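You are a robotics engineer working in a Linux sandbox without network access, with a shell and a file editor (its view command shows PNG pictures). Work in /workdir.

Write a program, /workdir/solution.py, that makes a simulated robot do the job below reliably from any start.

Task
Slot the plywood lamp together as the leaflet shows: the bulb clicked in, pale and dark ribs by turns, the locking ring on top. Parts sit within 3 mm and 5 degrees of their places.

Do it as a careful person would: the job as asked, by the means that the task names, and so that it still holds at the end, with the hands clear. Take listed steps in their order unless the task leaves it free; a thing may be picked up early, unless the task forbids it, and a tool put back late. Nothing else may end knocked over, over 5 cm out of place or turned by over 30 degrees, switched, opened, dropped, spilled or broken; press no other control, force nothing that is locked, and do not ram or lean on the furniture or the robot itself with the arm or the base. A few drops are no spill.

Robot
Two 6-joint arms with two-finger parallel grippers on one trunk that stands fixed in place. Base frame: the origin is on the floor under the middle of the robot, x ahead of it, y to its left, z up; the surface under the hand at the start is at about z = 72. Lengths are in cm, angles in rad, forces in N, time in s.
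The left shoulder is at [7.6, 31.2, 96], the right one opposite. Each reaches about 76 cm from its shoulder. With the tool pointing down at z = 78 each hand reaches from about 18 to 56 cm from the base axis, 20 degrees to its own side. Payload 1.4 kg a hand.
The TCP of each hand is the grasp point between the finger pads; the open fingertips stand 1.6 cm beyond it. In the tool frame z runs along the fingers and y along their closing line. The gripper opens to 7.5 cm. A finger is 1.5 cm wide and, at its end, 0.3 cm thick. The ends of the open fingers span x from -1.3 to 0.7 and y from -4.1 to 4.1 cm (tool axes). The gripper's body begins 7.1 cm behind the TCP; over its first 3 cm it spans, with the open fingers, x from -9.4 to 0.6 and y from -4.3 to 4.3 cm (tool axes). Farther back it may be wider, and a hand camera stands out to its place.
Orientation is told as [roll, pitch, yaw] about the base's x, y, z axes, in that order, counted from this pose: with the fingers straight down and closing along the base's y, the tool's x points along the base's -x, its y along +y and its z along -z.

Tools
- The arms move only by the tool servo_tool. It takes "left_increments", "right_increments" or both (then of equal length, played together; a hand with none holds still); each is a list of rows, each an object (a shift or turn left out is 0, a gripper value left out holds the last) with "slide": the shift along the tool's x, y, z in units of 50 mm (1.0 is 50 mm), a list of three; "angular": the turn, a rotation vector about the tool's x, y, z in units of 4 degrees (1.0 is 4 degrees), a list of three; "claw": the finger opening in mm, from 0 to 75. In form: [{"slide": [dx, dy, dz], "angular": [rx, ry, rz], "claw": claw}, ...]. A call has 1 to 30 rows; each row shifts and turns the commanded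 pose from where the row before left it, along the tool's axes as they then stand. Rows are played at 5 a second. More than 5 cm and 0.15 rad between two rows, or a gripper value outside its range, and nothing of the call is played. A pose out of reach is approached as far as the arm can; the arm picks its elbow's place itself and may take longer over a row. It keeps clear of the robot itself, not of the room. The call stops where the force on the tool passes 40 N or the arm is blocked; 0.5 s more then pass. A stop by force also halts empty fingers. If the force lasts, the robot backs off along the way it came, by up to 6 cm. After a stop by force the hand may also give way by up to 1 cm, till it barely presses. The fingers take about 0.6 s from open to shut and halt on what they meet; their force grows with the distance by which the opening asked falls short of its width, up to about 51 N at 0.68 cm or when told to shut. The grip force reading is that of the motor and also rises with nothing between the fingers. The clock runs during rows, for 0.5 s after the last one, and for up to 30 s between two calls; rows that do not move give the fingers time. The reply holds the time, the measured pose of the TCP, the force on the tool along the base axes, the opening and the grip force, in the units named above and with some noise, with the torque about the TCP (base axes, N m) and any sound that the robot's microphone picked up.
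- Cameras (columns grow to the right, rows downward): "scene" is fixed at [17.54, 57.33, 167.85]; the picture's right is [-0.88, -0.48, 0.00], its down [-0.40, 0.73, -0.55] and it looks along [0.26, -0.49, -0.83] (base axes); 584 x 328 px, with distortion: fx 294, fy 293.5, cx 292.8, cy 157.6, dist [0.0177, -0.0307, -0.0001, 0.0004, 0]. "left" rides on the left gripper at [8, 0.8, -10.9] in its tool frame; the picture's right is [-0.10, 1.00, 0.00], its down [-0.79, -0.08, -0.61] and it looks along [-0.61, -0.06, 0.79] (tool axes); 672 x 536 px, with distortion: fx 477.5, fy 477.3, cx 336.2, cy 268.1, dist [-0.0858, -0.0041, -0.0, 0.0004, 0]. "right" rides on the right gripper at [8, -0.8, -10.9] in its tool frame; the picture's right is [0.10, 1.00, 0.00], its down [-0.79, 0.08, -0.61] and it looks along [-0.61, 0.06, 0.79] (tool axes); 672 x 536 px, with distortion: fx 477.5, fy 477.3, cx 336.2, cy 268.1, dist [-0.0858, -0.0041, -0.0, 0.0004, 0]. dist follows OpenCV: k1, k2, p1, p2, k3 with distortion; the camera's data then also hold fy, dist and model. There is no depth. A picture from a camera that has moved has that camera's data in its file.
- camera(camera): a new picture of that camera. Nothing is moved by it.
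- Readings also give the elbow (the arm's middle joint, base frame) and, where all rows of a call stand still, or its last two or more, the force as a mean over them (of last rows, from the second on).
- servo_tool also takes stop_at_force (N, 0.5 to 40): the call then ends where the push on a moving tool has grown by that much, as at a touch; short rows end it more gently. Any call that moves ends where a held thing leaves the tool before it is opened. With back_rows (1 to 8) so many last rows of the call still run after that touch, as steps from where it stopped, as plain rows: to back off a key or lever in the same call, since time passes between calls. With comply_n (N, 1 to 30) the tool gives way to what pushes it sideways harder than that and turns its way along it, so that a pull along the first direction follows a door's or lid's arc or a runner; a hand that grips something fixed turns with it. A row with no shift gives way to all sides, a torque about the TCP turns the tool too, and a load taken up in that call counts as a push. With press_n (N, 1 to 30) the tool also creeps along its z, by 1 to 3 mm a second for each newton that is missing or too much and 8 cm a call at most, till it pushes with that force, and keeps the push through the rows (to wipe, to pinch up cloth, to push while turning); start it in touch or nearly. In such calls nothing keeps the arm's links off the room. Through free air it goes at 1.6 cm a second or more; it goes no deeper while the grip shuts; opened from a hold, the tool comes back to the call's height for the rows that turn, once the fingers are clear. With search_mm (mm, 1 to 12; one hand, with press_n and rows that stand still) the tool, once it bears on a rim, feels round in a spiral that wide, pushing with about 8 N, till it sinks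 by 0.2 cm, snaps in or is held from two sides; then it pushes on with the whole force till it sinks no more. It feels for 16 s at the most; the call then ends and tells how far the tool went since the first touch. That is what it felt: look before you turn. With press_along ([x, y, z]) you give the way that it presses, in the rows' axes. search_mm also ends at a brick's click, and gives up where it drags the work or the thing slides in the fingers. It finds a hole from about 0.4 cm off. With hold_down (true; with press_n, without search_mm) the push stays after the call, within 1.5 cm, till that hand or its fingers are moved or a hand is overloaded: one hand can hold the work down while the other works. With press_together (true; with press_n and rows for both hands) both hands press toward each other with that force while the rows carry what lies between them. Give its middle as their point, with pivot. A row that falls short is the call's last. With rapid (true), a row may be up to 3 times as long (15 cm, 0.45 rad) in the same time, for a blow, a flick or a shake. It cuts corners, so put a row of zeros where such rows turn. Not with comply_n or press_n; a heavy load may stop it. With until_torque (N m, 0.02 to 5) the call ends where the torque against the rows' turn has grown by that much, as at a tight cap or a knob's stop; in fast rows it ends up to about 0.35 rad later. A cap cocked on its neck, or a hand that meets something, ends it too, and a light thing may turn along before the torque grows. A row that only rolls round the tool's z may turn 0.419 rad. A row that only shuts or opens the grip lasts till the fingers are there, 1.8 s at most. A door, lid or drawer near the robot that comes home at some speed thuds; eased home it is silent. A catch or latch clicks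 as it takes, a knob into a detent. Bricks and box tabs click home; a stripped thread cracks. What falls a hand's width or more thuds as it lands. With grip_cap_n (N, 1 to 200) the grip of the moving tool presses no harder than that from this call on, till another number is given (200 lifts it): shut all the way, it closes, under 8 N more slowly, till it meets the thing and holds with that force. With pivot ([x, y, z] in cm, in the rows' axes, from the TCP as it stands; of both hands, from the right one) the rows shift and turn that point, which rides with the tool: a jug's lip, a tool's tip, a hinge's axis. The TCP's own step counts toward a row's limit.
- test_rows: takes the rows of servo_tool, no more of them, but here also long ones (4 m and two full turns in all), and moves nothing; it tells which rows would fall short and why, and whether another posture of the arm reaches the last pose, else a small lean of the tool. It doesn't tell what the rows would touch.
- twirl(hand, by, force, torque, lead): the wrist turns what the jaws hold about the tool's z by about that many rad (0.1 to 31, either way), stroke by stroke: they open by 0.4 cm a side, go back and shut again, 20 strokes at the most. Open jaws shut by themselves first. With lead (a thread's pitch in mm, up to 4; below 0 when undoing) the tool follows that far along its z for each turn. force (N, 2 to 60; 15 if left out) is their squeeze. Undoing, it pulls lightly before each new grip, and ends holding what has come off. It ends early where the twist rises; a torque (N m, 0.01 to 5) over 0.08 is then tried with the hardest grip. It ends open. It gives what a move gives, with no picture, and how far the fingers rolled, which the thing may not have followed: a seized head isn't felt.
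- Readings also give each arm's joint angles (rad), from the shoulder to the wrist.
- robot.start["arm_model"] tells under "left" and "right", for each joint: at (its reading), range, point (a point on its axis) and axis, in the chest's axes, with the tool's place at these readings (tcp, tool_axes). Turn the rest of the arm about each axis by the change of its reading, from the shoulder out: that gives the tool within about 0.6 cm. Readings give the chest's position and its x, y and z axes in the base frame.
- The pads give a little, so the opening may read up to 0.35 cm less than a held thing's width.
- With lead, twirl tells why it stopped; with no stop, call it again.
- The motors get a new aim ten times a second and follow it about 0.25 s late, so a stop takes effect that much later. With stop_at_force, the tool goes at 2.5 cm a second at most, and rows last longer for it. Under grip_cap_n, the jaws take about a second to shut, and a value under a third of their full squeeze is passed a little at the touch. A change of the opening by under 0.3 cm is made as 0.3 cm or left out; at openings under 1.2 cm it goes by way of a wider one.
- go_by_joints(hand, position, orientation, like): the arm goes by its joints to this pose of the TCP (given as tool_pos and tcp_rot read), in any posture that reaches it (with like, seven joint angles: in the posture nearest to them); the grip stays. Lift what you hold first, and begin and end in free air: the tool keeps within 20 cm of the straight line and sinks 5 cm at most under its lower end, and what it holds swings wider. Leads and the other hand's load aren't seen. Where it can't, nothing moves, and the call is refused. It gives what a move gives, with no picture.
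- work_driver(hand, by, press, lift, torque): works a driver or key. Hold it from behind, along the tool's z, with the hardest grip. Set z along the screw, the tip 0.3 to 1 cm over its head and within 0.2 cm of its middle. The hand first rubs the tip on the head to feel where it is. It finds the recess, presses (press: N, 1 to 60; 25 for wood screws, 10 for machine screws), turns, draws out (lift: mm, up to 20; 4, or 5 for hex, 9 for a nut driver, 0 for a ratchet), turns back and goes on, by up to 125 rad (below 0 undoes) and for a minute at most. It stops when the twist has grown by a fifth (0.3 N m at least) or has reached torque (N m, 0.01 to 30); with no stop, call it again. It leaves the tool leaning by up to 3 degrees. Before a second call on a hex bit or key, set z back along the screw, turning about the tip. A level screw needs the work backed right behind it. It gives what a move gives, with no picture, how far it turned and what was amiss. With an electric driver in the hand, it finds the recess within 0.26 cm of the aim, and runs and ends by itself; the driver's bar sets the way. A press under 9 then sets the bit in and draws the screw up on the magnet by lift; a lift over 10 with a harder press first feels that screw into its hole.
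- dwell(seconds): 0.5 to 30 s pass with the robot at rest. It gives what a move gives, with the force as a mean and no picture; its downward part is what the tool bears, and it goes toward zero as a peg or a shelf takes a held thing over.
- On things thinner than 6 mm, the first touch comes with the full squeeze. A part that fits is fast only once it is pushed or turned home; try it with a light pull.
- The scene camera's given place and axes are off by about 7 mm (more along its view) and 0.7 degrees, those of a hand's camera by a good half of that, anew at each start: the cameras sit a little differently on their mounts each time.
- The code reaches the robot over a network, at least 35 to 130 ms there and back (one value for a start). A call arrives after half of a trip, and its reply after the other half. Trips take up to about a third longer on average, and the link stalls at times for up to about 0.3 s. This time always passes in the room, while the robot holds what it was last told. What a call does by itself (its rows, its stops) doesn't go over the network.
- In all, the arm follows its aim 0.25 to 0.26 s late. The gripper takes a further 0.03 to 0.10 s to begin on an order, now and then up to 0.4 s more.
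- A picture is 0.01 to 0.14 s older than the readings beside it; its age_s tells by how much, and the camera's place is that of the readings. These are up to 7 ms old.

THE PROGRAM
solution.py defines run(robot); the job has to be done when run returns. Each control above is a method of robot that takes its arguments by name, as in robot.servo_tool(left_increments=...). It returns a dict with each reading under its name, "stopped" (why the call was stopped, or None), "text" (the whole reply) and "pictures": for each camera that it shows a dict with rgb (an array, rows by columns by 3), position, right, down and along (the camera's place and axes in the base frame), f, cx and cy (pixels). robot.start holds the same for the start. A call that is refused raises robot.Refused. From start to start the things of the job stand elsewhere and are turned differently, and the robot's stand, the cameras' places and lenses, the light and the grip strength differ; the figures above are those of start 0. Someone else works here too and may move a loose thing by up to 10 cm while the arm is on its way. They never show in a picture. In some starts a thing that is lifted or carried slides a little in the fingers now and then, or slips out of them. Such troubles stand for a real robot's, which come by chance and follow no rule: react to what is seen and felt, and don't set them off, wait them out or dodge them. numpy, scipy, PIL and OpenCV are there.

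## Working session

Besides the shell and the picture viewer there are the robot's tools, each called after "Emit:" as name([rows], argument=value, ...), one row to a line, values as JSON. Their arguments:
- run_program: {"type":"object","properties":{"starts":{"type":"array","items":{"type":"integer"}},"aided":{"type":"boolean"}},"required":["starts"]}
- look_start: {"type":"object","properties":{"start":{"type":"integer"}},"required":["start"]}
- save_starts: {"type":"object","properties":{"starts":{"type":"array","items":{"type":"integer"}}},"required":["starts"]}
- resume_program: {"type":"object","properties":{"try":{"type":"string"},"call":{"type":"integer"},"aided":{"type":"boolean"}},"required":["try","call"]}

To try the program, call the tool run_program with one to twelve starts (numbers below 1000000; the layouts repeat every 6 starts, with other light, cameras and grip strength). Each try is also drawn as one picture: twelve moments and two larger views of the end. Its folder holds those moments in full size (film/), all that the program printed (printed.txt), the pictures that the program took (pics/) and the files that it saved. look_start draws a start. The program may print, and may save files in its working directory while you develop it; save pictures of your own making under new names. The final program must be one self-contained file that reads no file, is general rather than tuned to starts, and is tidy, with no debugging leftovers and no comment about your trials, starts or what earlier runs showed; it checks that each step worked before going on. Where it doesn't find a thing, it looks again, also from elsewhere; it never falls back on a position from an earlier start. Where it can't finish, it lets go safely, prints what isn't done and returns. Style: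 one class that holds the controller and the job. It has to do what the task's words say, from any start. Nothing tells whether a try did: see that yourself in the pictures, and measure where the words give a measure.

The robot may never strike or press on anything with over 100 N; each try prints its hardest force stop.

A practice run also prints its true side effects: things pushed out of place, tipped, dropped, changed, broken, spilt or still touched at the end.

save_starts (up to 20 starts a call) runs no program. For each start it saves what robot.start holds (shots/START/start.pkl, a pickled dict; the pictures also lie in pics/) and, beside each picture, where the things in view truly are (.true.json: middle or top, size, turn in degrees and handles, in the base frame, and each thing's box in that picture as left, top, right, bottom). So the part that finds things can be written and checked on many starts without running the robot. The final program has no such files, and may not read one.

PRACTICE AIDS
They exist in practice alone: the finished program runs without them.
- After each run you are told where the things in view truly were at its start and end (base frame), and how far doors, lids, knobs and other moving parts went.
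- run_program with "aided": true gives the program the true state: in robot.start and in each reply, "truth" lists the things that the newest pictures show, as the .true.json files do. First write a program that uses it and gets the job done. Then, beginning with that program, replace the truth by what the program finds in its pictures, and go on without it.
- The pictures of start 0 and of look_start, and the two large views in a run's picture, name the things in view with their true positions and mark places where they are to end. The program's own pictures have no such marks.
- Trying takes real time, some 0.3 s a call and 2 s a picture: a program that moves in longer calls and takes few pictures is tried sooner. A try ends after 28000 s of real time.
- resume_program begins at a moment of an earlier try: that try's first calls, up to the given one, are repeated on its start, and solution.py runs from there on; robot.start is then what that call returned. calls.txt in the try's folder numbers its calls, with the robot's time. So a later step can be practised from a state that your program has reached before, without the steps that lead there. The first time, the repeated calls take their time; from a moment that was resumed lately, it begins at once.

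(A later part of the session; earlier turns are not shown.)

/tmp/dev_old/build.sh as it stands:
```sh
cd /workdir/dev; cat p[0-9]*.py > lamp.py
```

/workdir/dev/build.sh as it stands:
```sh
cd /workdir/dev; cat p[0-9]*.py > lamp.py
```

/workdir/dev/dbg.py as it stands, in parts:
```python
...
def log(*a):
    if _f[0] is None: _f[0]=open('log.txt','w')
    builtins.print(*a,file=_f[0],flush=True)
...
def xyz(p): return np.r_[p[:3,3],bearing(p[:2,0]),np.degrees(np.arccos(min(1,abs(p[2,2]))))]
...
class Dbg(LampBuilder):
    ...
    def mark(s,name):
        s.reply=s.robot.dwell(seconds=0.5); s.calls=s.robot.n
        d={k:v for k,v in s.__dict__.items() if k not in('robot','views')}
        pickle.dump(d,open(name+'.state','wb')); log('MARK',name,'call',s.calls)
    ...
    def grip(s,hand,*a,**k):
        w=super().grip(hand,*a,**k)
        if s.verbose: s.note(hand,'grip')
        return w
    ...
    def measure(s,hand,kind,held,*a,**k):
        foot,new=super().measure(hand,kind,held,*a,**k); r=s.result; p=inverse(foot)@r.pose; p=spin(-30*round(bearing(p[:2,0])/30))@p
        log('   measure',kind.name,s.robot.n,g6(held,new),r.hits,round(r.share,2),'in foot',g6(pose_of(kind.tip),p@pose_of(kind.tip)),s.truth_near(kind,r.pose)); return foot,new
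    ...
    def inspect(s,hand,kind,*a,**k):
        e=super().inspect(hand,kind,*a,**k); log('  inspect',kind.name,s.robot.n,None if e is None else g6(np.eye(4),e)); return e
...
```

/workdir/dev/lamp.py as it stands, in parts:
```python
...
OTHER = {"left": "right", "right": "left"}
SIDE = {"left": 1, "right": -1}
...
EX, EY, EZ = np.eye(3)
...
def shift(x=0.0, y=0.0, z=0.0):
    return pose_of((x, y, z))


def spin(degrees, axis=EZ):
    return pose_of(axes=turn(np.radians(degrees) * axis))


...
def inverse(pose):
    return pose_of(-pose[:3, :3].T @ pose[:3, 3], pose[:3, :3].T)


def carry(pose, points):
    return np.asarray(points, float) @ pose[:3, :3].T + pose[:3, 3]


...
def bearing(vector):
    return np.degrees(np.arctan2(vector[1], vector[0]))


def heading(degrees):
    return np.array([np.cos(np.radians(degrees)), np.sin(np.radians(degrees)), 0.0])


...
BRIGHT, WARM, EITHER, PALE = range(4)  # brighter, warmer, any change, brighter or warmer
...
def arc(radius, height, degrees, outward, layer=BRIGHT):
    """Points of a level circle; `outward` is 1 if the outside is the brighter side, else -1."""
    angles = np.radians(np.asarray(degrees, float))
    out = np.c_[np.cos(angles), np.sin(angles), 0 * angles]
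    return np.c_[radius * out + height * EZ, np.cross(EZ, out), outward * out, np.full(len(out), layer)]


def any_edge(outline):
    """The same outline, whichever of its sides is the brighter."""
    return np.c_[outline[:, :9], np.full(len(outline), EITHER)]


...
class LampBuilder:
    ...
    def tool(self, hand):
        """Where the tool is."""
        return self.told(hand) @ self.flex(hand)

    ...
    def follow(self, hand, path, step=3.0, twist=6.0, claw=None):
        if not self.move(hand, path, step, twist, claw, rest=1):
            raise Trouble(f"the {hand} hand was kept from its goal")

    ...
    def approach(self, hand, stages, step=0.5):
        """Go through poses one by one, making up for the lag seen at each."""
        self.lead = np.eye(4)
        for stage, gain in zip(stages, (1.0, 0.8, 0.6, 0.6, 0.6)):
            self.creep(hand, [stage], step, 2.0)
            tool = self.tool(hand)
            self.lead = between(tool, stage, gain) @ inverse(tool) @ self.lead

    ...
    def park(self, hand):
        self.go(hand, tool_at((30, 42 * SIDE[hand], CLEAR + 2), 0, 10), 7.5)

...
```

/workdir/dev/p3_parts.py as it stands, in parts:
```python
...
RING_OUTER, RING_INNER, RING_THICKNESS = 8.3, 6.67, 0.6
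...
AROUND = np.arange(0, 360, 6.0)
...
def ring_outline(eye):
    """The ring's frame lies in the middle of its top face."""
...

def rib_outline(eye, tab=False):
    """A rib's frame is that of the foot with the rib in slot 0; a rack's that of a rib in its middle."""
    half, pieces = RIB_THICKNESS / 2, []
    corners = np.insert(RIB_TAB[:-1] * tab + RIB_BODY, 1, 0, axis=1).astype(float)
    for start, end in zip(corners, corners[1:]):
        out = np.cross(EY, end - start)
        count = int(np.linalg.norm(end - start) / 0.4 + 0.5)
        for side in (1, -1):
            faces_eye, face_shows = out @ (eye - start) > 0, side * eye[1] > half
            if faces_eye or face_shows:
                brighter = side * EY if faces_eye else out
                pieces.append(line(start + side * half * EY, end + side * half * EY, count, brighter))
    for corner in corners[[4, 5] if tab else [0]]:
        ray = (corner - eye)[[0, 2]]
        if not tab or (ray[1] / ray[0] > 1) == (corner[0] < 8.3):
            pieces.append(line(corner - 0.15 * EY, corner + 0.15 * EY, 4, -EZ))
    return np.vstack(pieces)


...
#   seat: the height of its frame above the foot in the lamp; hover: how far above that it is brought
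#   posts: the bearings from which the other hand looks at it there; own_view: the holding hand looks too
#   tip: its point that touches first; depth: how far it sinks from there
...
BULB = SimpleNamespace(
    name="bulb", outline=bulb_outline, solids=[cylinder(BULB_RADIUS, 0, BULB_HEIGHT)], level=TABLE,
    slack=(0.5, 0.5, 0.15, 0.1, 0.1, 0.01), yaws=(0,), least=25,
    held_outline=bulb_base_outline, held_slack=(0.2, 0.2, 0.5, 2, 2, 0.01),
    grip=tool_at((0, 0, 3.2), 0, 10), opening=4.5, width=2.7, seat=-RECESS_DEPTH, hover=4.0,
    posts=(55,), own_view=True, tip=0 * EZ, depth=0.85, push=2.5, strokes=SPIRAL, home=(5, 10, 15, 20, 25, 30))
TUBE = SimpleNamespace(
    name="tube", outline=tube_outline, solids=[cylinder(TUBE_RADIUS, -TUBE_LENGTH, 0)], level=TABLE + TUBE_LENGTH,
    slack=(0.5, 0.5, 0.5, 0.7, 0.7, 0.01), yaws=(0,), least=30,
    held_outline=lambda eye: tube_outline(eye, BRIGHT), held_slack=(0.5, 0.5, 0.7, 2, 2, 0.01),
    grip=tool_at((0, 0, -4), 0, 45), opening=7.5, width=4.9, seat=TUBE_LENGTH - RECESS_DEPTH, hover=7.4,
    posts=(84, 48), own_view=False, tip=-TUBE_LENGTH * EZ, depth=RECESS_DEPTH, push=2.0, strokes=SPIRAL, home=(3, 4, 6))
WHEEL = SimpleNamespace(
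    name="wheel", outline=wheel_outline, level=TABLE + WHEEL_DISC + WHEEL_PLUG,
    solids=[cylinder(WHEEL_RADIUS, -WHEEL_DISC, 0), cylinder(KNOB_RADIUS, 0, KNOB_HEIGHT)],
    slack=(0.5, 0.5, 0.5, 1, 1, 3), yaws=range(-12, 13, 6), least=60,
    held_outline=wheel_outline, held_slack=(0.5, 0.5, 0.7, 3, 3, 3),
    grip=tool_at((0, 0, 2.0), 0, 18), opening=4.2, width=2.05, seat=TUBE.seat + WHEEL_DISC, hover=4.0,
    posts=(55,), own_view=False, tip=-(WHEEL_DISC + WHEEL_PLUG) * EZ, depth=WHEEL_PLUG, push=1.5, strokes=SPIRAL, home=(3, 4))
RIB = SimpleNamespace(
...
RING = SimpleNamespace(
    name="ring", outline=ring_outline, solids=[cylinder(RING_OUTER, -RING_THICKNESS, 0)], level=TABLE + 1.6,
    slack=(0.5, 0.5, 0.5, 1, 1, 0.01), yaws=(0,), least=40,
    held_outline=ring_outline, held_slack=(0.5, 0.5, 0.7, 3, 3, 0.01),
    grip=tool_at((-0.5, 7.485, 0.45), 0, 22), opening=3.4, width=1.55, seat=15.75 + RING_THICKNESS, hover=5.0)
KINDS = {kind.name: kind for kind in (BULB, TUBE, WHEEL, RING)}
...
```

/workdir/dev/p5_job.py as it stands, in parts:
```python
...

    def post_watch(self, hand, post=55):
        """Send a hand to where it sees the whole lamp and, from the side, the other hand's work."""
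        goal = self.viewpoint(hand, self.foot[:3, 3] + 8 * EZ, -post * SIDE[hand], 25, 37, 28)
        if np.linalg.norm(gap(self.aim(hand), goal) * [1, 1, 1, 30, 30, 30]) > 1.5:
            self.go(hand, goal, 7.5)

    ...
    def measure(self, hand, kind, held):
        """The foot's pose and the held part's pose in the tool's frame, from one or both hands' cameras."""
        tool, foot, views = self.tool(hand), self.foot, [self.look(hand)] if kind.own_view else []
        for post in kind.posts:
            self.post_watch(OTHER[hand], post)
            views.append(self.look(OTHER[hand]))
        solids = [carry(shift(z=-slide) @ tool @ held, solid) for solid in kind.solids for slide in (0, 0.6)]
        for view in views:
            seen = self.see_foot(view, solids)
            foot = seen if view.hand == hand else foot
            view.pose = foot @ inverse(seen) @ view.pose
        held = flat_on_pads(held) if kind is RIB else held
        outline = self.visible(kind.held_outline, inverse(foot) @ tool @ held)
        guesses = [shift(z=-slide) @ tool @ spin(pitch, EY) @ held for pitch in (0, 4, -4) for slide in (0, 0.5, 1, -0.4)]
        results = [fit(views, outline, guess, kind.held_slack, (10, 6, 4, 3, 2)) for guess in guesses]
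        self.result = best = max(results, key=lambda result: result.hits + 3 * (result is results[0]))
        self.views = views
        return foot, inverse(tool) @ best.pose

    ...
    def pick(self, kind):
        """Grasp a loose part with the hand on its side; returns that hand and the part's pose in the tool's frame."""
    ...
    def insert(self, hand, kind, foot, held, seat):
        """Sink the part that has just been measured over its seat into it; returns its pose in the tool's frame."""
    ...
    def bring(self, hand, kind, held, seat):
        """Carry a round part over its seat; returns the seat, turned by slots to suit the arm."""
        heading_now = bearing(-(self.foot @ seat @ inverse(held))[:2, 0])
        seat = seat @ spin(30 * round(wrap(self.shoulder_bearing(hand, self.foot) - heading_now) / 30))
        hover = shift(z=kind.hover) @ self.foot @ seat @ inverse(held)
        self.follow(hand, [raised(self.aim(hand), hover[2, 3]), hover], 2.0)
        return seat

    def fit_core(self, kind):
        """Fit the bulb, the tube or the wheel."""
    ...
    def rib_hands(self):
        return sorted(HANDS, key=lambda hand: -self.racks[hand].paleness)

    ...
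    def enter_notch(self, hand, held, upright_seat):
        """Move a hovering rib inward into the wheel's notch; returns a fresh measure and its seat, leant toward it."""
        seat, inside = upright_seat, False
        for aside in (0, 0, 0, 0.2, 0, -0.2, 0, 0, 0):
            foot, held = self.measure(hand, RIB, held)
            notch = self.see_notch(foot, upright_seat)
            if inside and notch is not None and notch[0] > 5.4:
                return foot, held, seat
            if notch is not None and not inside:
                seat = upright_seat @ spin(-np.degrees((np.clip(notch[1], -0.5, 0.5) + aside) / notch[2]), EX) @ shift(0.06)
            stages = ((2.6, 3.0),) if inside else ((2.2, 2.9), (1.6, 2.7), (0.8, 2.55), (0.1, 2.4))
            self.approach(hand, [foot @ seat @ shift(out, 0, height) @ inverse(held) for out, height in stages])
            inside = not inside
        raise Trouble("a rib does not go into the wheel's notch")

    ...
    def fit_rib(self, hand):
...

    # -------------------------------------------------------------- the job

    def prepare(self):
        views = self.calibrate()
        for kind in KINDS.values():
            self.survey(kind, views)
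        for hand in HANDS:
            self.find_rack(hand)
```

View /workdir/runs/020_start1/film.png

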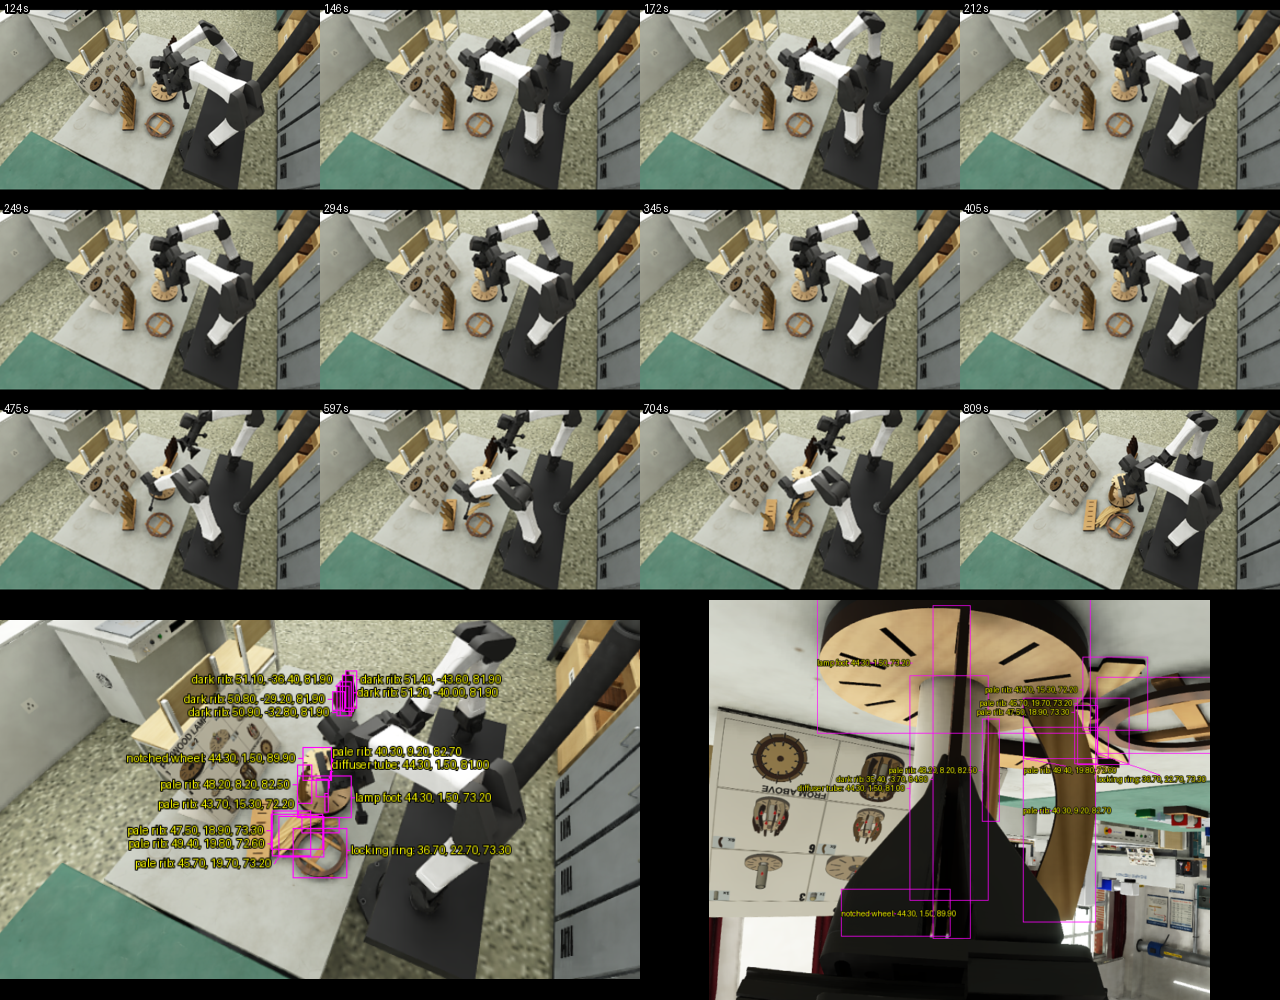

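```bash
cd /workdir
python3 - <<'E'
def sub(f,a,b,n=1):
    s=open(f).read(); assert s.count(a)>=1,(f,a); open(f,'w').write(s.replace(a,b) if n==0 else s.replace(a,b,n))
def between(f,a,b,new):
    s=open(f).read(); i=s.index(a); j=s.index(b,i); open(f,'w').write(s[:i]+new+s[j:])
f='dev/p3_parts.py'
sub(f,'''def rib_outline(eye, tab=False):''','''def lifted_ring_outline(eye):
    """The ring with its lower edges, against whatever is behind it."""
    nearness = np.array([heading(angle) @ eye for angle in AROUND])
    return any_edge(np.vstack([ring_outline(eye), arc(RING_OUTER, -RING_THICKNESS, AROUND[nearness > RING_OUTER + 4], 1),
                               arc(RING_INNER, -RING_THICKNESS, AROUND[nearness < RING_INNER - 8], 1)]))


def rib_outline(eye, tab=False):''')
sub(f,'held_outline=ring_outline','held_outline=lifted_ring_outline')
sub(f,'seat=15.75 + RING_THICKNESS, hover=5.0)','''seat=15.8 + RING_THICKNESS, hover=5.0,
    posts=((55, 14),), own_view=False, tip=-RING_THICKNESS * EZ, depth=1.7)''')
sub(f,'posts=(55,), own_view=True','posts=((55, 8),), own_view=True',0)
sub(f,'posts=(55,), own_view=False','posts=((55, 8),), own_view=False',0)
sub(f,'posts=(84, 48)','posts=((84, 6), (48, 6))')
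sub(f,'posts: the bearings from which','posts: from which bearings and at what heights')
f='dev/p5_job.py'
sub(f,'def post_watch(self, hand, post=55):','def post_watch(self, hand, yaw=55, height=8):')
sub(f,'self.foot[:3, 3] + 8 * EZ, -post * SIDE[hand]','self.foot[:3, 3] + height * EZ, -yaw * SIDE[hand]')
sub(f,'self.post_watch(OTHER[hand], post)','self.post_watch(OTHER[hand], *post)')
sub(f,'''            stages = ((2.6, 3.0),) if inside else ((2.2, 2.9), (1.6, 2.7), (0.8, 2.55), (0.1, 2.4))
            self.approach(hand, [foot @ seat @ shift(out, 0, height) @ inverse(held) for out, height in stages])
            inside = not inside
''','''            inside = not inside and abs(carry(inverse(foot @ seat) @ self.tool(hand) @ held, [5.2, 0, 13])[1]) < 0.8
            stages = ((2.2, 2.9), (1.6, 2.7), (0.8, 2.55), (0.1, 2.4)) if inside else ((2.9, 3.0), (2.6, 3.0))
            self.approach(hand, [foot @ seat @ shift(out, 0, height) @ inverse(held) for out, height in stages])
''')
sub(f,'''    # -------------------------------------------------------------- the job
''','''    # -------------------------------------------------------------- the ring

    def lay_ring(self):
        """Pinch the ring by its rim and let it go round the ribs' tips, the fingers between two of them."""
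        hand, held = self.pick(RING)
        pinch = carry(inverse(held), [0, 0, 0.5])
        seat = self.bring(hand, RING, held, shift(z=RING.seat) @ spin(15 - bearing(pinch)))
        for heights in ((4.4, 3.6, 2.8), (2.2, 1.6, 1.0, 0.4)):
            foot, held = self.measure(hand, RING, held)
            self.approach(hand, [shift(z=height) @ foot @ seat @ inverse(held) for height in heights])
        self.measure(hand, RING, held)
        del self.loose[RING.name]
        self.grip(hand, RING.width + 0.7)
        self.follow(hand, [shift(z=5) @ self.tool(hand)], 0.7)
        return hand

    # -------------------------------------------------------------- the job
''')
E
sh dev/build.sh; cat > solution.py <<'E'
import sys; sys.path.insert(0,'/workdir/dev')
from dbg import *
def run(robot):
    c=Dbg(robot); c.verbose=False; t=time.time()
    c.prepare(); log({k:xyz(p) for k,p in c.loose.items()},[(xyz(r.pose),r.paleness) for r in c.racks.values()],time.time()-t); c.mark('prep')
    for kind in (BULB,TUBE,WHEEL):
        log('=====',kind.name); c.fit_core(kind); log(xyz(c.foot),time.time()-t); c.mark(kind.name)
    for h in c.rib_hands():
        while c.racks[h].ribs:
            log('===== rib',len(c.slots),time.time()-t); c.fit_rib(h); c.mark('rib%d'%len(c.slots))
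    log('===== ring'); h=c.lay_ring(); c.park(h); c.inspect(OTHER[h],RING,shift(z=RING.seat)); c.mark('ring')
E
```

```text
(no output)
```

Emit:
run_program(starts=[1,2], aided=true)

```text
start 1: the program crashed; ended at 84 s after 69 calls; force stops 0; side effects: none; picture: runs/021_start1/film.png
truly, at the start (base frame, cm): lamp foot middle [42.8, -1.0, 73.2], turned -86.0 degrees; diffuser tube middle [62.9, -3.8, 80.0], turned -103.0 degrees; notched wheel middle [34.6, -29.9, 73.7], turned -59.0 degrees; pale rib middle [53.6, 30.5, 81.9], turned -156.0 degrees; pale rib middle [55.1, 27.2, 81.9], turned -156.0 degrees; pale rib middle [56.6, 23.9, 81.9], turned -156.0 degrees; pale rib middle [58.1, 20.6, 81.9], turned -156.0 degrees; pale rib middle [59.6, 17.4, 81.9], turned -156.0 degrees; pale rib middle [61.0, 14.1, 81.9], turned -156.0 degrees; dark rib middle [51.0, -25.6, 81.9], turned -179.0 degrees; dark rib middle [51.1, -29.2, 81.9], turned -179.0 degrees; dark rib middle [51.2, -32.8, 81.9], turned -179.0 degrees; dark rib middle [51.3, -36.4, 81.9], turned -179.0 degrees; dark rib middle [51.3, -40.0, 81.9], turned -179.0 degrees; dark rib middle [51.4, -43.6, 81.9], turned -179.0 degrees; locking ring middle [37.2, 22.1, 73.3], turned -102.0 degrees
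truly, at the end (base frame, cm): lamp foot middle [42.8, -1.0, 73.2], turned -86.0 degrees; diffuser tube middle [62.9, -3.8, 80.0], turned -103.0 degrees; notched wheel middle [34.6, -29.9, 73.7], turned -59.0 degrees; pale rib middle [53.6, 30.5, 81.9], turned -156.0 degrees; pale rib middle [55.1, 27.2, 81.9], turned -156.0 degrees; pale rib middle [56.6, 23.9, 81.9], turned -156.0 degrees; pale rib middle [58.1, 20.6, 81.9], turned -156.0 degrees; pale rib middle [59.6, 17.4, 81.9], turned -156.0 degrees; pale rib middle [61.0, 14.1, 81.9], turned -156.0 degrees; dark rib middle [51.0, -25.6, 81.9], turned -179.0 degrees; dark rib middle [51.1, -29.2, 81.9], turned -179.0 degrees; dark rib middle [51.2, -32.8, 81.9], turned -179.0 degrees; dark rib middle [51.3, -36.4, 81.9], turned -179.0 degrees; dark rib middle [51.3, -40.0, 81.9], turned -179.0 degrees; dark rib middle [51.4, -43.6, 81.9], turned -179.0 degrees; locking ring middle [37.2, 22.1, 73.3], turned -102.0 degrees
Traceback (most recent call last):
  File "solution.py", line 7, in run
    log('=====',kind.name); c.fit_core(kind); log(xyz(c.foot),time.time()-t); c.mark(kind.name)
                            ~~~~~~~~~~^^^^^^
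  File "/workdir/dev/lamp.py", line 1109, in fit_core
    hand, held = self.pick(kind)
                 ~~~~~~~~~^^^^^^
  File "/workdir/dev/lamp.py", line 1040, in pick
    held = self.grasp(hand, kind, kind.outline, pose, self.choose_grip(hand, kind, pose, view))
                                                      ~~~~~~~~~~~~~~~~^^^^^^^^^^^^^^^^^^^^^^^^
  File "/workdir/dev/lamp.py", line 1012, in choose_grip
    raise Trouble(f"the {kind.name} is out of reach")
RuntimeError: the bulb is out of reach

start 2: the program crashed; ended at 678 s after 515 calls; force stops 0; side effects: sl dark1 is still touched; picture: runs/021_start2/film.png
truly, at the start (base frame, cm): lamp foot middle [43.5, -2.8, 73.2], turned -83.0 degrees; diffuser tube middle [58.9, -13.8, 80.0], turned -105.0 degrees; notched wheel middle [37.0, -30.2, 73.7], turned -76.0 degrees; pale rib middle [52.9, 31.2, 81.9], turned -161.0 degrees; pale rib middle [54.1, 27.8, 81.9], turned -161.0 degrees; pale rib middle [55.3, 24.4, 81.9], turned -161.0 degrees; pale rib middle [56.5, 20.9, 81.9], turned -161.0 degrees; pale rib middle [57.6, 17.5, 81.9], turned -161.0 degrees; pale rib middle [58.8, 14.1, 81.9], turned -161.0 degrees; dark rib middle [50.6, -27.1, 81.9], turned -162.0 degrees; dark rib middle [51.7, -30.5, 81.9], turned -162.0 degrees; dark rib middle [52.8, -33.9, 81.9], turned -162.0 degrees; dark rib middle [53.9, -37.3, 81.9], turned -162.0 degrees; dark rib middle [55.0, -40.8, 81.9], turned -162.0 degrees; dark rib middle [56.1, -44.2, 81.9], turned -162.0 degrees; locking ring middle [37.5, 23.8, 73.3], turned -94.0 degrees
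truly, at the end (base frame, cm): lamp foot middle [44.1, -2.1, 73.2], turned -1.0 degrees; diffuser tube middle [44.5, -2.0, 81.1], turned -11.0 degrees; notched wheel middle [45.1, -1.7, 90.0], turned 29.0 degrees; pale rib middle [36.4, -1.8, 82.5], turned 179.0 degrees; pale rib middle [40.8, 4.9, 82.4], turned 119.0 degrees; pale rib middle [48.5, 4.7, 82.5], turned 60.0 degrees; pale rib middle [52.3, -2.0, 82.5], turned -1.0 degrees; pale rib middle [48.4, -8.6, 82.4], turned -61.0 degrees; pale rib middle [40.4, -8.9, 82.5], turned -121.0 degrees; dark rib middle [44.5, -9.9, 82.4], turned -91.0 degrees; dark rib middle [37.1, -5.8, 85.0], turned -150.0 degrees; dark rib middle [52.6, -33.8, 81.9], turned -162.0 degrees; dark rib middle [53.8, -37.2, 81.9], turned -162.0 degrees; dark rib middle [54.9, -40.7, 81.9], turned -162.0 degrees; dark rib middle [56.0, -44.1, 81.9], turned -162.0 degrees; locking ring middle [37.5, 23.8, 73.3], turned -94.0 degrees
Traceback (most recent call last):
  File "solution.py", line 10, in run
    log('===== rib',len(c.slots),time.time()-t); c.fit_rib(h); c.mark('rib%d'%len(c.slots))
                                                 ~~~~~~~~~^^^
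  File "/workdir/dev/lamp.py", line 1250, in fit_rib
    held = self.insert(hand, RIB, *self.enter_notch(hand, held, spin(30 * slot)))
                                   ~~~~~~~~~~~~~~~~^^^^^^^^^^^^^^^^^^^^^^^^^^^^^
  File "/workdir/dev/lamp.py", line 1216, in enter_notch
    raise Trouble("a rib does not go into the wheel's notch")
RuntimeError: a rib does not go into the wheel's notch
```

```bash
cd /workdir; grep -v "locate.*r 50" runs/021_start1/log.txt | cut -c1-200 | head -30; echo; grep -v "^    >" runs/021_start2/log.txt | grep -v "locate.*r 50" | cut -c1-170
```

```text
{'bulb': array([ 27.7 , -10.97,  71.93,   0.  ,   0.  ]), 'tube': array([61.9 , -6.7 , 88.02,  0.  ,  0.24]), 'wheel': array([ 32.13, -31.11,  73.42,  -2.35,   0.4 ]), 'ring': array([37.85, 20.66, 73.
MARK prep call 36
===== bulb
   locate bulb_outline 43 r 1.0 [ 0.95  1.09  0.04 -0.    0.    0.  ] 5 0.11
  grasp bulb 44 yaw 41 None 4.51
  not reachable right [  25.23   -3.59   75.14 -126.08   10.  ]
  not reachable right [  25.23   -3.59   75.14 -133.08   10.  ]
  not reachable right [  25.23   -3.59   75.14 -119.08   10.  ]
  not reachable right [  25.23   -3.59   75.14 -140.08   10.  ]
  not reachable right [  25.23   -3.59   75.14 -112.08   10.  ]
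  not reachable right [  25.23   -3.59   75.14 -147.08   10.  ]
  not reachable right [  25.23   -3.59   75.14 -105.08   10.  ]
  not reachable right [  25.23   -3.59   75.14 -154.08   10.  ]
  not reachable right [ 25.23  -3.59  75.14 -98.08  10.  ]
  not reachable right [  25.23   -3.59   75.14 -161.08   10.  ]
  not reachable right [ 25.23  -3.59  75.14 -91.08  10.  ]
  not reachable right [  25.23   -3.59   75.14 -168.08   10.  ]
  not reachable right [ 25.23  -3.59  75.14 -84.08  10.  ]
  not reachable right [  25.23   -3.59   75.14 -175.08   10.  ]
  not reachable right [ 25.23  -3.59  75.14 -77.08  10.  ]
  not reachable right [ 25.23  -3.59  75.14 177.92  10.  ]
  not reachable right [ 25.23  -3.59  75.14 -70.08  10.  ]
  not reachable right [ 25.23  -3.59  75.14 170.92  10.  ]
  not reachable right [ 25.23  -3.59  75.14 -63.08  10.  ]
  not reachable right [ 25.23  -3.59  75.14 163.92  10.  ]
  not reachable right [ 25.23  -3.59  75.14 -56.08  10.  ]

   locate rack_outline 35 r 25 [ 0.45 -7.46 -0.2  -0.75 -0.62 15.76] 241 0.67
{'bulb': array([ 29.24, -12.39,  71.97,   0.  ,   0.  ]), 'tube': array([ 59.16, -15.78,  87.94,   0.  ,   0.28]), 'wheel': array([ 36.64, -31.47,  73.4 ,  12.3 ,   0.13]
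MARK prep call 36
===== bulb
  grasp bulb 50 yaw 37 [-0.09 -0.03 -0.03  0.15 -0.06  0.03] 2.68
   measure bulb 53 [-0.07 -0.04  0.13 -0.77  0.73  0.  ] 62 1.0 in foot [-0.16  0.16  2.72 -0.62  0.28 -0.27] 
   measure bulb 58 [-0.03 -0.03 -0.03 -0.35  0.32 -0.  ] 61 0.98 in foot [-0.01 -0.04  0.89 -0.26  0.33  0.04] 
   seek bulb True
  65  r at [44.15 -4.19 75.91] lag [ 2.64  1.82  4.33  3.64 -5.75 -0.01] F [-1.6, -0.9, 16.5] w 2.68  ['heard: snap']
  inspect bulb 69 [-0.    0.03 -0.02  0.01  0.58  0.  ]
[44.14 -4.26 74.4   4.98  0.  ] 102.51322174072266
MARK bulb call 70
===== tube
  grasp tube 84 yaw 15 [-0.    0.02 -0.09  0.19  0.32 -0.13] 4.85
   measure tube 89 [-0.08  0.08 -0.03 -0.11 -0.33 -0.  ] 76 0.89 in foot [-0.62 -0.44 21.13 -0.81  1.17  0.31] ('TRUE', [43.0, -3.2, 87.5], -100.0, 1)
   measure tube 96 [-0.01  0.02  0.01 -0.06  0.   -0.  ] 80 0.98 in foot [ 0.04  0.05 17.43 -0.05 -0.08 -0.09] ('TRUE', [43.5, -2.8, 83.8], -100.0, 0)
   seek tube True
   measure tube 108 [-0.09  0.14 -0.5  -0.09  0.01  0.  ] 52 0.95 in foot [-0.03 -0.01 14.13 -0.16 -0.12  0.17] ('TRUE', [43.4, -2.8, 81.0], -100.0, 0)
  inspect tube 111 [ 0.01 -0.06 -0.11 -0.34 -0.37 -0.  ]
[44.1  -4.23 74.4   5.13  0.  ] 154.66658329963684
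MARK tube call 112
===== wheel
  grasp wheel 127 yaw -3 [-0.08 -0.01 -0.01  0.04  0.09  0.01] 2.03
   measure wheel 129 [-0.03  0.15  0.02 -0.12 -0.14  0.09] 123 1.0 in foot [-0.26 -0.02 19.11  0.12 -0.25  0.02] ('TRUE', [43.3, -3.0, 93.8], -53.0, 0)
   measure wheel 133 [ 0.08  0.01 -0.03  0.05 -0.05  0.18] 113 0.98 in foot [ 0.08  0.02 17.32  0.05  0.32  0.15] ('TRUE', [43.6, -2.8, 92.0], -53.0, 0)
   seek wheel True
   measure wheel 142 [ 0.01  0.08 -0.02 -0.03  0.03  0.02] 119 0.99 in foot [-0.05  0.1  15.23 -0.01 -0.17  0.2 ] ('TRUE', [43.4, -2.8, 89.9], -53.0, 0)
  inspect wheel 145 [-0.05  0.1   0.03 -0.06 -0.01  0.2 ]
[44.15 -4.14 74.4   5.21  0.  ] 188.58130979537964
MARK wheel call 146
===== rib 0 189.20700693130493
  grasp rib 158 yaw 18 [-0.17 -0.1  -0.05  0.25 -0.32 -0.29] 0.32
   measure rib 162 [ 0.    0.12 -0.01  0.34  0.18  0.01] 126 0.68 in foot [ 2.43 -0.11  3.28  0.35  0.4  -0.43] ('TRUE', [34.1, 1.4, 85.7], 157.0, 1)
   wheel [ 0.02  0.07 15.2  -0.18 -0.08  0.24] 160 0.99 notch [ 5.92  0.09 15.21]
   measure rib 168 [ 0.01 -0.   -0.05 -0.03 -0.03  0.03] 119 0.66 in foot [ 0.24  0.14  2.38 -0.43  0.03 -0.1 ] ('TRUE', [36.1, 0.2, 84.9], 157.0, 0)
   wheel [ 0.05  0.09 15.21 -0.19 -0.13  1.76] 153 0.94 notch [ 5.94  0.27 15.22]
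   seek rib True
   measure rib 179 [-0.01  0.03  0.03  0.04  0.19 -0.  ] 96 0.72 in foot [-0.02 -0.   -0.01  0.19 -0.06 -0.37] ('TRUE', [36.4, 0.3, 82.5], 157.0, 0)
  swing 13 calls from [44.09 -4.32 74.4   4.92] target [ 44.   -6.   74.4 -58. ] got [ 44.96  -5.    74.4  -56.74]
MARK rib1 call 195
===== rib 1 292.16366624832153
  grasp rib 207 yaw 17 [-0.03  0.    0.09  0.01 -0.14 -0.  ] 0.32
   measure rib 211 [ 0.05 -0.01 -0.14 -0.05 -0.08  0.  ] 130 0.69 in foot [ 2.67 -0.1   2.95  0.08 -0.09 -0.33] ('TRUE', [35.1, 1.1, 85.4], 155.0, 0)
   wheel [-0.06  0.06 15.21 -0.17 -0.05 -1.43] 140 0.99 notch [ 5.84 -0.08 15.21]
   measure rib 217 [ 0.01 -0.    0.02 -0.02 -0.04  0.02] 114 0.66 in foot [-0.02  0.18  2.59  0.27  0.24  0.01] ('TRUE', [37.4, -0.2, 85.1], 155.0, 0)
   wheel [-0.05  0.08 15.2  -0.2  -0.04  0.53] 131 0.93 notch [ 5.85  0.13 15.21]
   seek rib True
   measure rib 228 [-0.01  0.02  0.04  0.08 -0.08 -0.03] 92 0.71 in foot [ 0.03  0.01  0.01  0.56 -0.03 -0.24] ('TRUE', [37.5, 0.0, 82.5], 155.0, 0)
  swing 5 calls from [ 45.05  -4.96  74.4  -57.29] target [  44.    -4.    74.4 -118. ] got [  44.86   -3.45   74.4  -116.55]
MARK rib2 call 236
===== rib 2 366.54358887672424
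   locate outline 241 r 1.0 [-0.15  0.05 -0.17  0.07  0.56  0.47] 163 0.72
   locate outline 245 r 1.0 [ 0.01 -0.1  -0.01 -0.01  0.03  0.  ] 133 0.74
  grasp rib 248 yaw 17 [ 0.04  0.02  0.05  0.17  0.02 -0.12] 0.32
   measure rib 252 [-0.01  0.   -0.01  0.18 -0.05 -0.07] 123 0.64 in foot [ 2.66 -0.09  3.21  0.4  -0.07 -0.35] ('TRUE', [35.1, 2.8, 85.6], 155.0, 0)
   wheel [-0.05  0.12 15.2  -0.22 -0.    0.37] 146 0.97 notch [ 5.85  0.16 15.2 ]
   measure rib 258 [ 0.02 -0.01 -0.05  0.   -0.05  0.02] 110 0.61 in foot [ 0.15  0.    2.43 -0.83  0.37  0.23] ('TRUE', [37.1, 1.5, 84.9], 155.0, 1)
   wheel [-0.01  0.12 15.21 -0.17  0.    1.52] 141 0.93 notch [ 5.89  0.27 15.21]
   seek rib True
   measure rib 270 [ 0.02  0.02 -0.    0.01 -0.1  -0.  ] 97 0.7 in foot [-0.02  0.03  0.06 -0.49  0.64 -0.18] ('TRUE', [37.3, 1.5, 82.5], 155.0, 1)
  swing 5 calls from [  45.07   -3.3    74.4  -116.84] target [  44.    -4.    74.4 -178. ] got [  44.47   -3.49   74.4  -176.18]
MARK rib3 call 278
===== rib 3 439.42987298965454
   locate outline 283 r 1.0 [-0.07  0.14 -0.19 -0.03  0.46  0.59] 136 0.76
   locate outline 287 r 1.0 [ 0.04 -0.07 -0.02 -0.09  0.06 -0.13] 123 0.75
  grasp rib 290 yaw 17 [ 0.09  0.08  0.06 -0.08  0.12 -0.09] 0.32
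   measure rib 294 [ 0.15 -0.12 -0.11 -0.09 -0.22  0.13] 118 0.64 in foot [ 2.93 -0.01  3.07  0.08 -0.22 -0.31] ('TRUE', [34.5, 2.7, 85.5], 155.0, 0)
   wheel [-0.02  0.13 15.23 -0.11  0.09  2.18] 144 0.98 notch [ 5.88  0.35 15.22]
   measure rib 300 [-0.03  0.02  0.1   0.06 -0.1  -0.04] 107 0.6 in foot [ 0.07  0.15  2.55 -1.45 -0.03  0.15] ('TRUE', [36.8, 1.1, 84.9], 156.0, 2)
   wheel [-0.04  0.15 15.24 -0.14  0.07  3.69] 136 0.92 notch [ 5.85  0.53 15.23]
   seek rib True
   measure rib 311 [-0.02 -0.02 -0.04  0.01  0.18  0.02] 96 0.7 in foot [-0.03  0.02  0.   -1.12 -0.09 -0.17] ('TRUE', [37.0, 1.3, 82.5], 156.0, 1)
  swing 5 calls from [  44.74   -3.28   74.4  -176.24] target [ 44.   -4.   74.4 122. ] got [ 44.69  -3.56  74.4  123.51]
MARK rib4 call 319
===== rib 4 517.819324016571
   locate outline 322 r 1.5 [-0.28  0.42 -0.17  0.95 -0.11  0.64] 170 0.78
   locate outline 324 r 1.0 [-0.24 -0.16 -0.08 -0.31  0.78  0.21] 91 0.72
  grasp rib 331 yaw 16 [ 0.   -0.08 -0.05  0.06  0.1   0.14] 0.32
   measure rib 335 [-0.09  0.08 -0.25 -0.15  0.18 -0.19] 133 0.67 in foot [ 2.66  0.28  2.89  0.08  0.17 -0.46] ('TRUE', [34.8, 2.4, 85.3], 155.0, 0)
   wheel [ 0.01  0.15 15.23 -0.08  0.15  2.15] 130 0.98 notch [ 5.91  0.37 15.21]
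   measure rib 341 [-0.03  0.01  0.15  0.05  0.17  0.03] 117 0.62 in foot [ 0.29  0.1   2.54 -1.55  0.02 -0.23] ('TRUE', [36.9, 1.3, 85.0], 155.0, 2)
   wheel [ 0.02  0.15 15.23 -0.06  0.19  2.8 ] 122 0.92 notch [ 5.92  0.43 15.21]
   seek rib True
   measure rib 354 [-0.   -0.01 -0.02  0.02  0.09  0.01] 105 0.73 in foot [-0.04  0.   -0.02 -1.1   0.28 -0.09] ('TRUE', [37.2, 1.3, 82.5], 155.0, 1)
  swing 5 calls from [ 44.95  -3.32  74.4  123.47] target [44.  -4.  74.4 62. ] got [44.98 -3.18 74.4  64.26]
MARK rib5 call 362
===== rib 5 621.2065408229828
  grasp rib 374 yaw 17 [-0.03  0.07  0.05  0.27 -0.08 -0.09] 0.32
   measure rib 378 [-0.46 -0.04 -0.18  0.21  0.97 -0.15] 128 0.65 in foot [ 2.2   0.02  2.86  0.46  1.08 -0.27] ('TRUE', [35.3, 2.6, 85.3], 156.0, 1)
   wheel [ 0.03  0.13 15.27  0.07  0.22  2.94] 118 0.96 notch [ 5.92  0.43 15.25]
   measure rib 384 [ 0.01 -0.02 -0.04  0.02  0.26  0.02] 122 0.64 in foot [ 0.33  0.16  2.43 -1.88  0.33 -0.07] ('TRUE', [37.0, 1.3, 84.9], 156.0, 2)
   wheel [-0.72  0.02 15.44 -0.11 -1.37  2.95] 117 0.96 notch [ 5.17  0.32 15.58]
   measure rib 388 [-0.01  0.03 -0.03 -0.05 -0.22  0.05] 143 0.73 in foot [ 3.09 -0.24  2.68 -1.9  -0.74  0.16] ('TRUE', [34.7, 2.8, 85.1], 156.0, 2)
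   wheel [ 0.02  0.05 15.26  0.02  0.2   1.86] 120 0.97 notch [ 5.91  0.24 15.24]
   measure rib 394 [-0.02  0.01  0.01  0.03  0.07 -0.05] 124 0.66 in foot [ 0.16  0.08  2.44 -0.64  0.05 -0.01] ('TRUE', [37.2, 1.5, 84.9], 156.0, 1)
   wheel [ 0.02  0.04 15.24  0.07  0.23  2.14] 111 0.9 notch [ 5.92  0.26 15.22]
   seek rib True
   measure rib 405 [-0.   -0.01  0.03  0.02  0.03 -0.01] 102 0.74 in foot [-0.    0.01 -0.   -0.88  0.31 -0.23] ('TRUE', [37.3, 1.5, 82.5], 156.0, 1)
  swing 4 calls from [45.11 -3.1  74.4  63.81] target [44.   0.5 74.4 28. ] got [43.73 -0.06 74.4  26.36]
MARK rib6 call 412
===== rib 6 713.6451578140259
   locate outline 416 r 1.5 [-0.23 -0.   -0.28 -0.51 -0.29  0.01] 304 0.79
   locate outline 418 r 1.0 [-0.16  0.21  0.07 -0.04  0.62  0.2 ] 174 0.75
   locate outline 422 r 1.0 [-0.    0.06  0.07 -0.02 -0.04  0.09] 133 0.79
  grasp rib 425 yaw 16 [ 0.12 -0.02  0.08 -0.07  0.16  0.05] 0.32
   measure rib 429 [-0.06 -0.04 -0.11 -0.06 -0.1  -0.03] 106 0.69 in foot [ 2.91  0.02  3.04 -0.33  0.25  0.44] ('TRUE', [33.9, -3.6, 85.5], -151.0, 1)
   wheel [-0.   -0.12 15.26  0.21 -0.18  1.79] 94 0.91 notch [ 5.89  0.07 15.28]
   locate <lambda> 434 r 1.2 [ 0.2  -0.12  0.05  0.    0.18 -0.36] 111 0.77
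   measure rib 435 [-0.   -0.01 -0.06 -0.04  0.09  0.06] 77 0.64 in foot [ 0.35 -0.06  2.26 -0.26 -0.11  0.21] ('TRUE', [36.2, -2.2, 84.8], -151.0, 0)
   wheel [-0.02 -0.12 15.25  0.16 -0.06  0.63] 91 0.89 notch [ 5.88 -0.06 15.26]
   seek rib True
   measure rib 446 [ 0.01 -0.   -0.09  0.04 -0.11 -0.07] 54 0.7 in foot [-0.02 -0.03 -0.15 -0.39  0.01  0.03] ('TRUE', [36.5, -2.1, 82.5], -152.0, 1)
  swing 5 calls from [43.94  0.14 74.4  26.39] target [44.  -3.  74.4 88. ] got [44.61 -3.45 74.4  87.63]
MARK rib7 call 454
===== rib 7 805.153968334198
   locate outline 460 r 1.0 [-0.04  0.28 -0.   -0.01  0.41  0.13] 187 0.76
  grasp rib 467 yaw 17 [ 0.14  0.04  0.02 -0.09  0.29  0.07] 0.32
   locate <lambda> 471 r 1.2 [-0.05 -0.06 -0.1   0.04  0.13  0.41] 172 0.77
   measure rib 471 [-0.03 -0.12 -0.09 -0.11  0.29  0.02] 113 0.72 in foot [ 2.83 -0.1   2.89 -0.55  0.23  0.61] ('TRUE', [34.9, -7.3, 85.4], -150.0, 0)
   wheel [ 0.01 -0.18 15.26  0.17  0.2  -0.12] 91 0.92 notch [ 5.91 -0.19 15.24]
   locate <lambda> 476 r 1.2 [ 0.14 -0.14  0.01 -0.21  0.03 -0.46] 93 0.7
   locate <lambda> 477 r 1.2 [-0.11  0.16 -0.12  0.34 -0.14  0.82] 162 0.73
   measure rib 477 [ 0.07 -0.01  0.02 -0.08 -0.42  0.05] 71 0.6 in foot [ 0.22 -0.12  2.49  1.02 -0.27 -0.15] ('TRUE', [37.1, -5.7, 85.0], -151.0, 1)
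   wheel [-0.95  0.04 15.43  0.69 -0.58 -0.74] 83 0.89 notch [ 4.95 -0.04 15.49]
   locate <lambda> 480 r 1.2 [ 0.03  0.02  0.01 -0.24 -0.03 -0.73] 107 0.75
   locate <lambda> 481 r 1.2 [-0.05 -0.02 -0.1   0.17  0.02  0.54] 177 0.79
   measure rib 481 [-0.03  0.03 -0.03  0.05  0.21  0.02] 117 0.75 in foot [ 2.82  0.19  2.94  0.72  0.18 -0.16] ('TRUE', [34.9, -7.3, 85.4], -151.0, 1)
   wheel [ 0.   -0.08 15.25  0.22  0.09 -0.36] 91 0.92 notch [ 5.9  -0.12 15.24]
   locate <lambda> 486 r 1.2 [ 0.12 -0.13  0.   -0.17  0.09 -0.55] 94 0.69
   locate <lambda> 487 r 1.2 [-0.1   0.15 -0.12  0.5  -0.19  0.82] 153 0.7
   measure rib 487 [ 0.02 -0.02 -0.02 -0.03 -0.41 -0.02] 76 0.64 in foot [ 0.06 -0.25  2.57  0.52 -0.21  0.05] ('TRUE', [37.2, -5.6, 85.0], -150.0, 1)
   wheel [-0.49  0.18 15.34 -0.18 -1.03  2.07] 39 0.41 notch None
   locate <lambda> 490 r 1.2 [ 0.06 -0.06  0.07 -0.23 -0.02 -0.83] 105 0.74
   locate <lambda> 491 r 1.2 [-0.09  0.06 -0.09  0.26  0.03  0.6 ] 176 0.78
   measure rib 491 [-0.04 -0.01  0.09  0.04  0.5  -0.03] 119 0.77 in foot [2.93 0.18 2.83 0.47 0.16 0.04] ('TRUE', [34.8, -7.4, 85.3], -151.0, 1)
   wheel [-0.01 -0.08 15.25  0.29  0.02 -0.32] 90 0.91 notch [ 5.89 -0.12 15.25]
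   locate <lambda> 496 r 1.2 [ 0.14 -0.11  0.   -0.13  0.13 -0.59] 84 0.64
   locate <lambda> 497 r 1.2 [-0.12  0.12 -0.09  0.32 -0.09  0.76] 157 0.71
   measure rib 497 [ 0.01  0.   -0.03 -0.04 -0.31  0.02] 77 0.65 in foot [ 0.16 -0.12  2.58  0.58 -0.19 -0.07] ('TRUE', [37.2, -5.8, 85.0], -151.0, 1)
   wheel [-0.58  0.18 15.33 -0.41 -1.39 -0.36] 40 0.43 notch None
   locate <lambda> 500 r 1.2 [ 0.06 -0.07  0.04 -0.24 -0.   -0.75] 104 0.73
   locate <lambda> 501 r 1.2 [-0.08  0.07 -0.08  0.27  0.03  0.59] 172 0.76
   measure rib 501 [-0.01  0.02  0.    0.05  0.25 -0.02] 111 0.72 in foot [ 2.85  0.03  2.82  0.18 -0.16  0.08] ('TRUE', [34.9, -7.3, 85.3], -150.0, 0)
   wheel [ 0.01 -0.08 15.23  0.3   0.08 -0.24] 91 0.92 notch [ 5.91 -0.11 15.22]
   locate <lambda> 506 r 1.2 [ 0.14 -0.14 -0.02 -0.17  0.1  -0.6 ] 90 0.67
   locate <lambda> 507 r 1.2 [-0.11  0.15 -0.1   0.47 -0.16  0.81] 151 0.68
   measure rib 507 [ 0.05 -0.01 -0.04 -0.05 -0.35  0.01] 77 0.64 in foot [ 0.02 -0.13  2.65  0.53 -0.01 -0.08] ('TRUE', [37.2, -5.7, 85.1], -151.0, 1)
   wheel [-0.48  0.2  15.33 -0.24 -0.72  1.52] 34 0.37 notch None
   locate <lambda> 510 r 1.2 [ 0.02 -0.04  0.06 -0.24  0.02 -0.75] 108 0.77
   locate <lambda> 511 r 1.2 [-0.05  0.04 -0.08  0.27  0.08  0.52] 174 0.77
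   measure rib 511 [-0.    0.04  0.08  0.08  0.36 -0.01] 111 0.73 in foot [2.81 0.13 2.84 0.26 0.14 0.16] ('TRUE', [34.9, -7.4, 85.3], -150.0, 0)
   wheel [ 0.02 -0.09 15.23  0.32  0.14 -0.25] 90 0.92 notch [ 5.92 -0.11 15.21]
```

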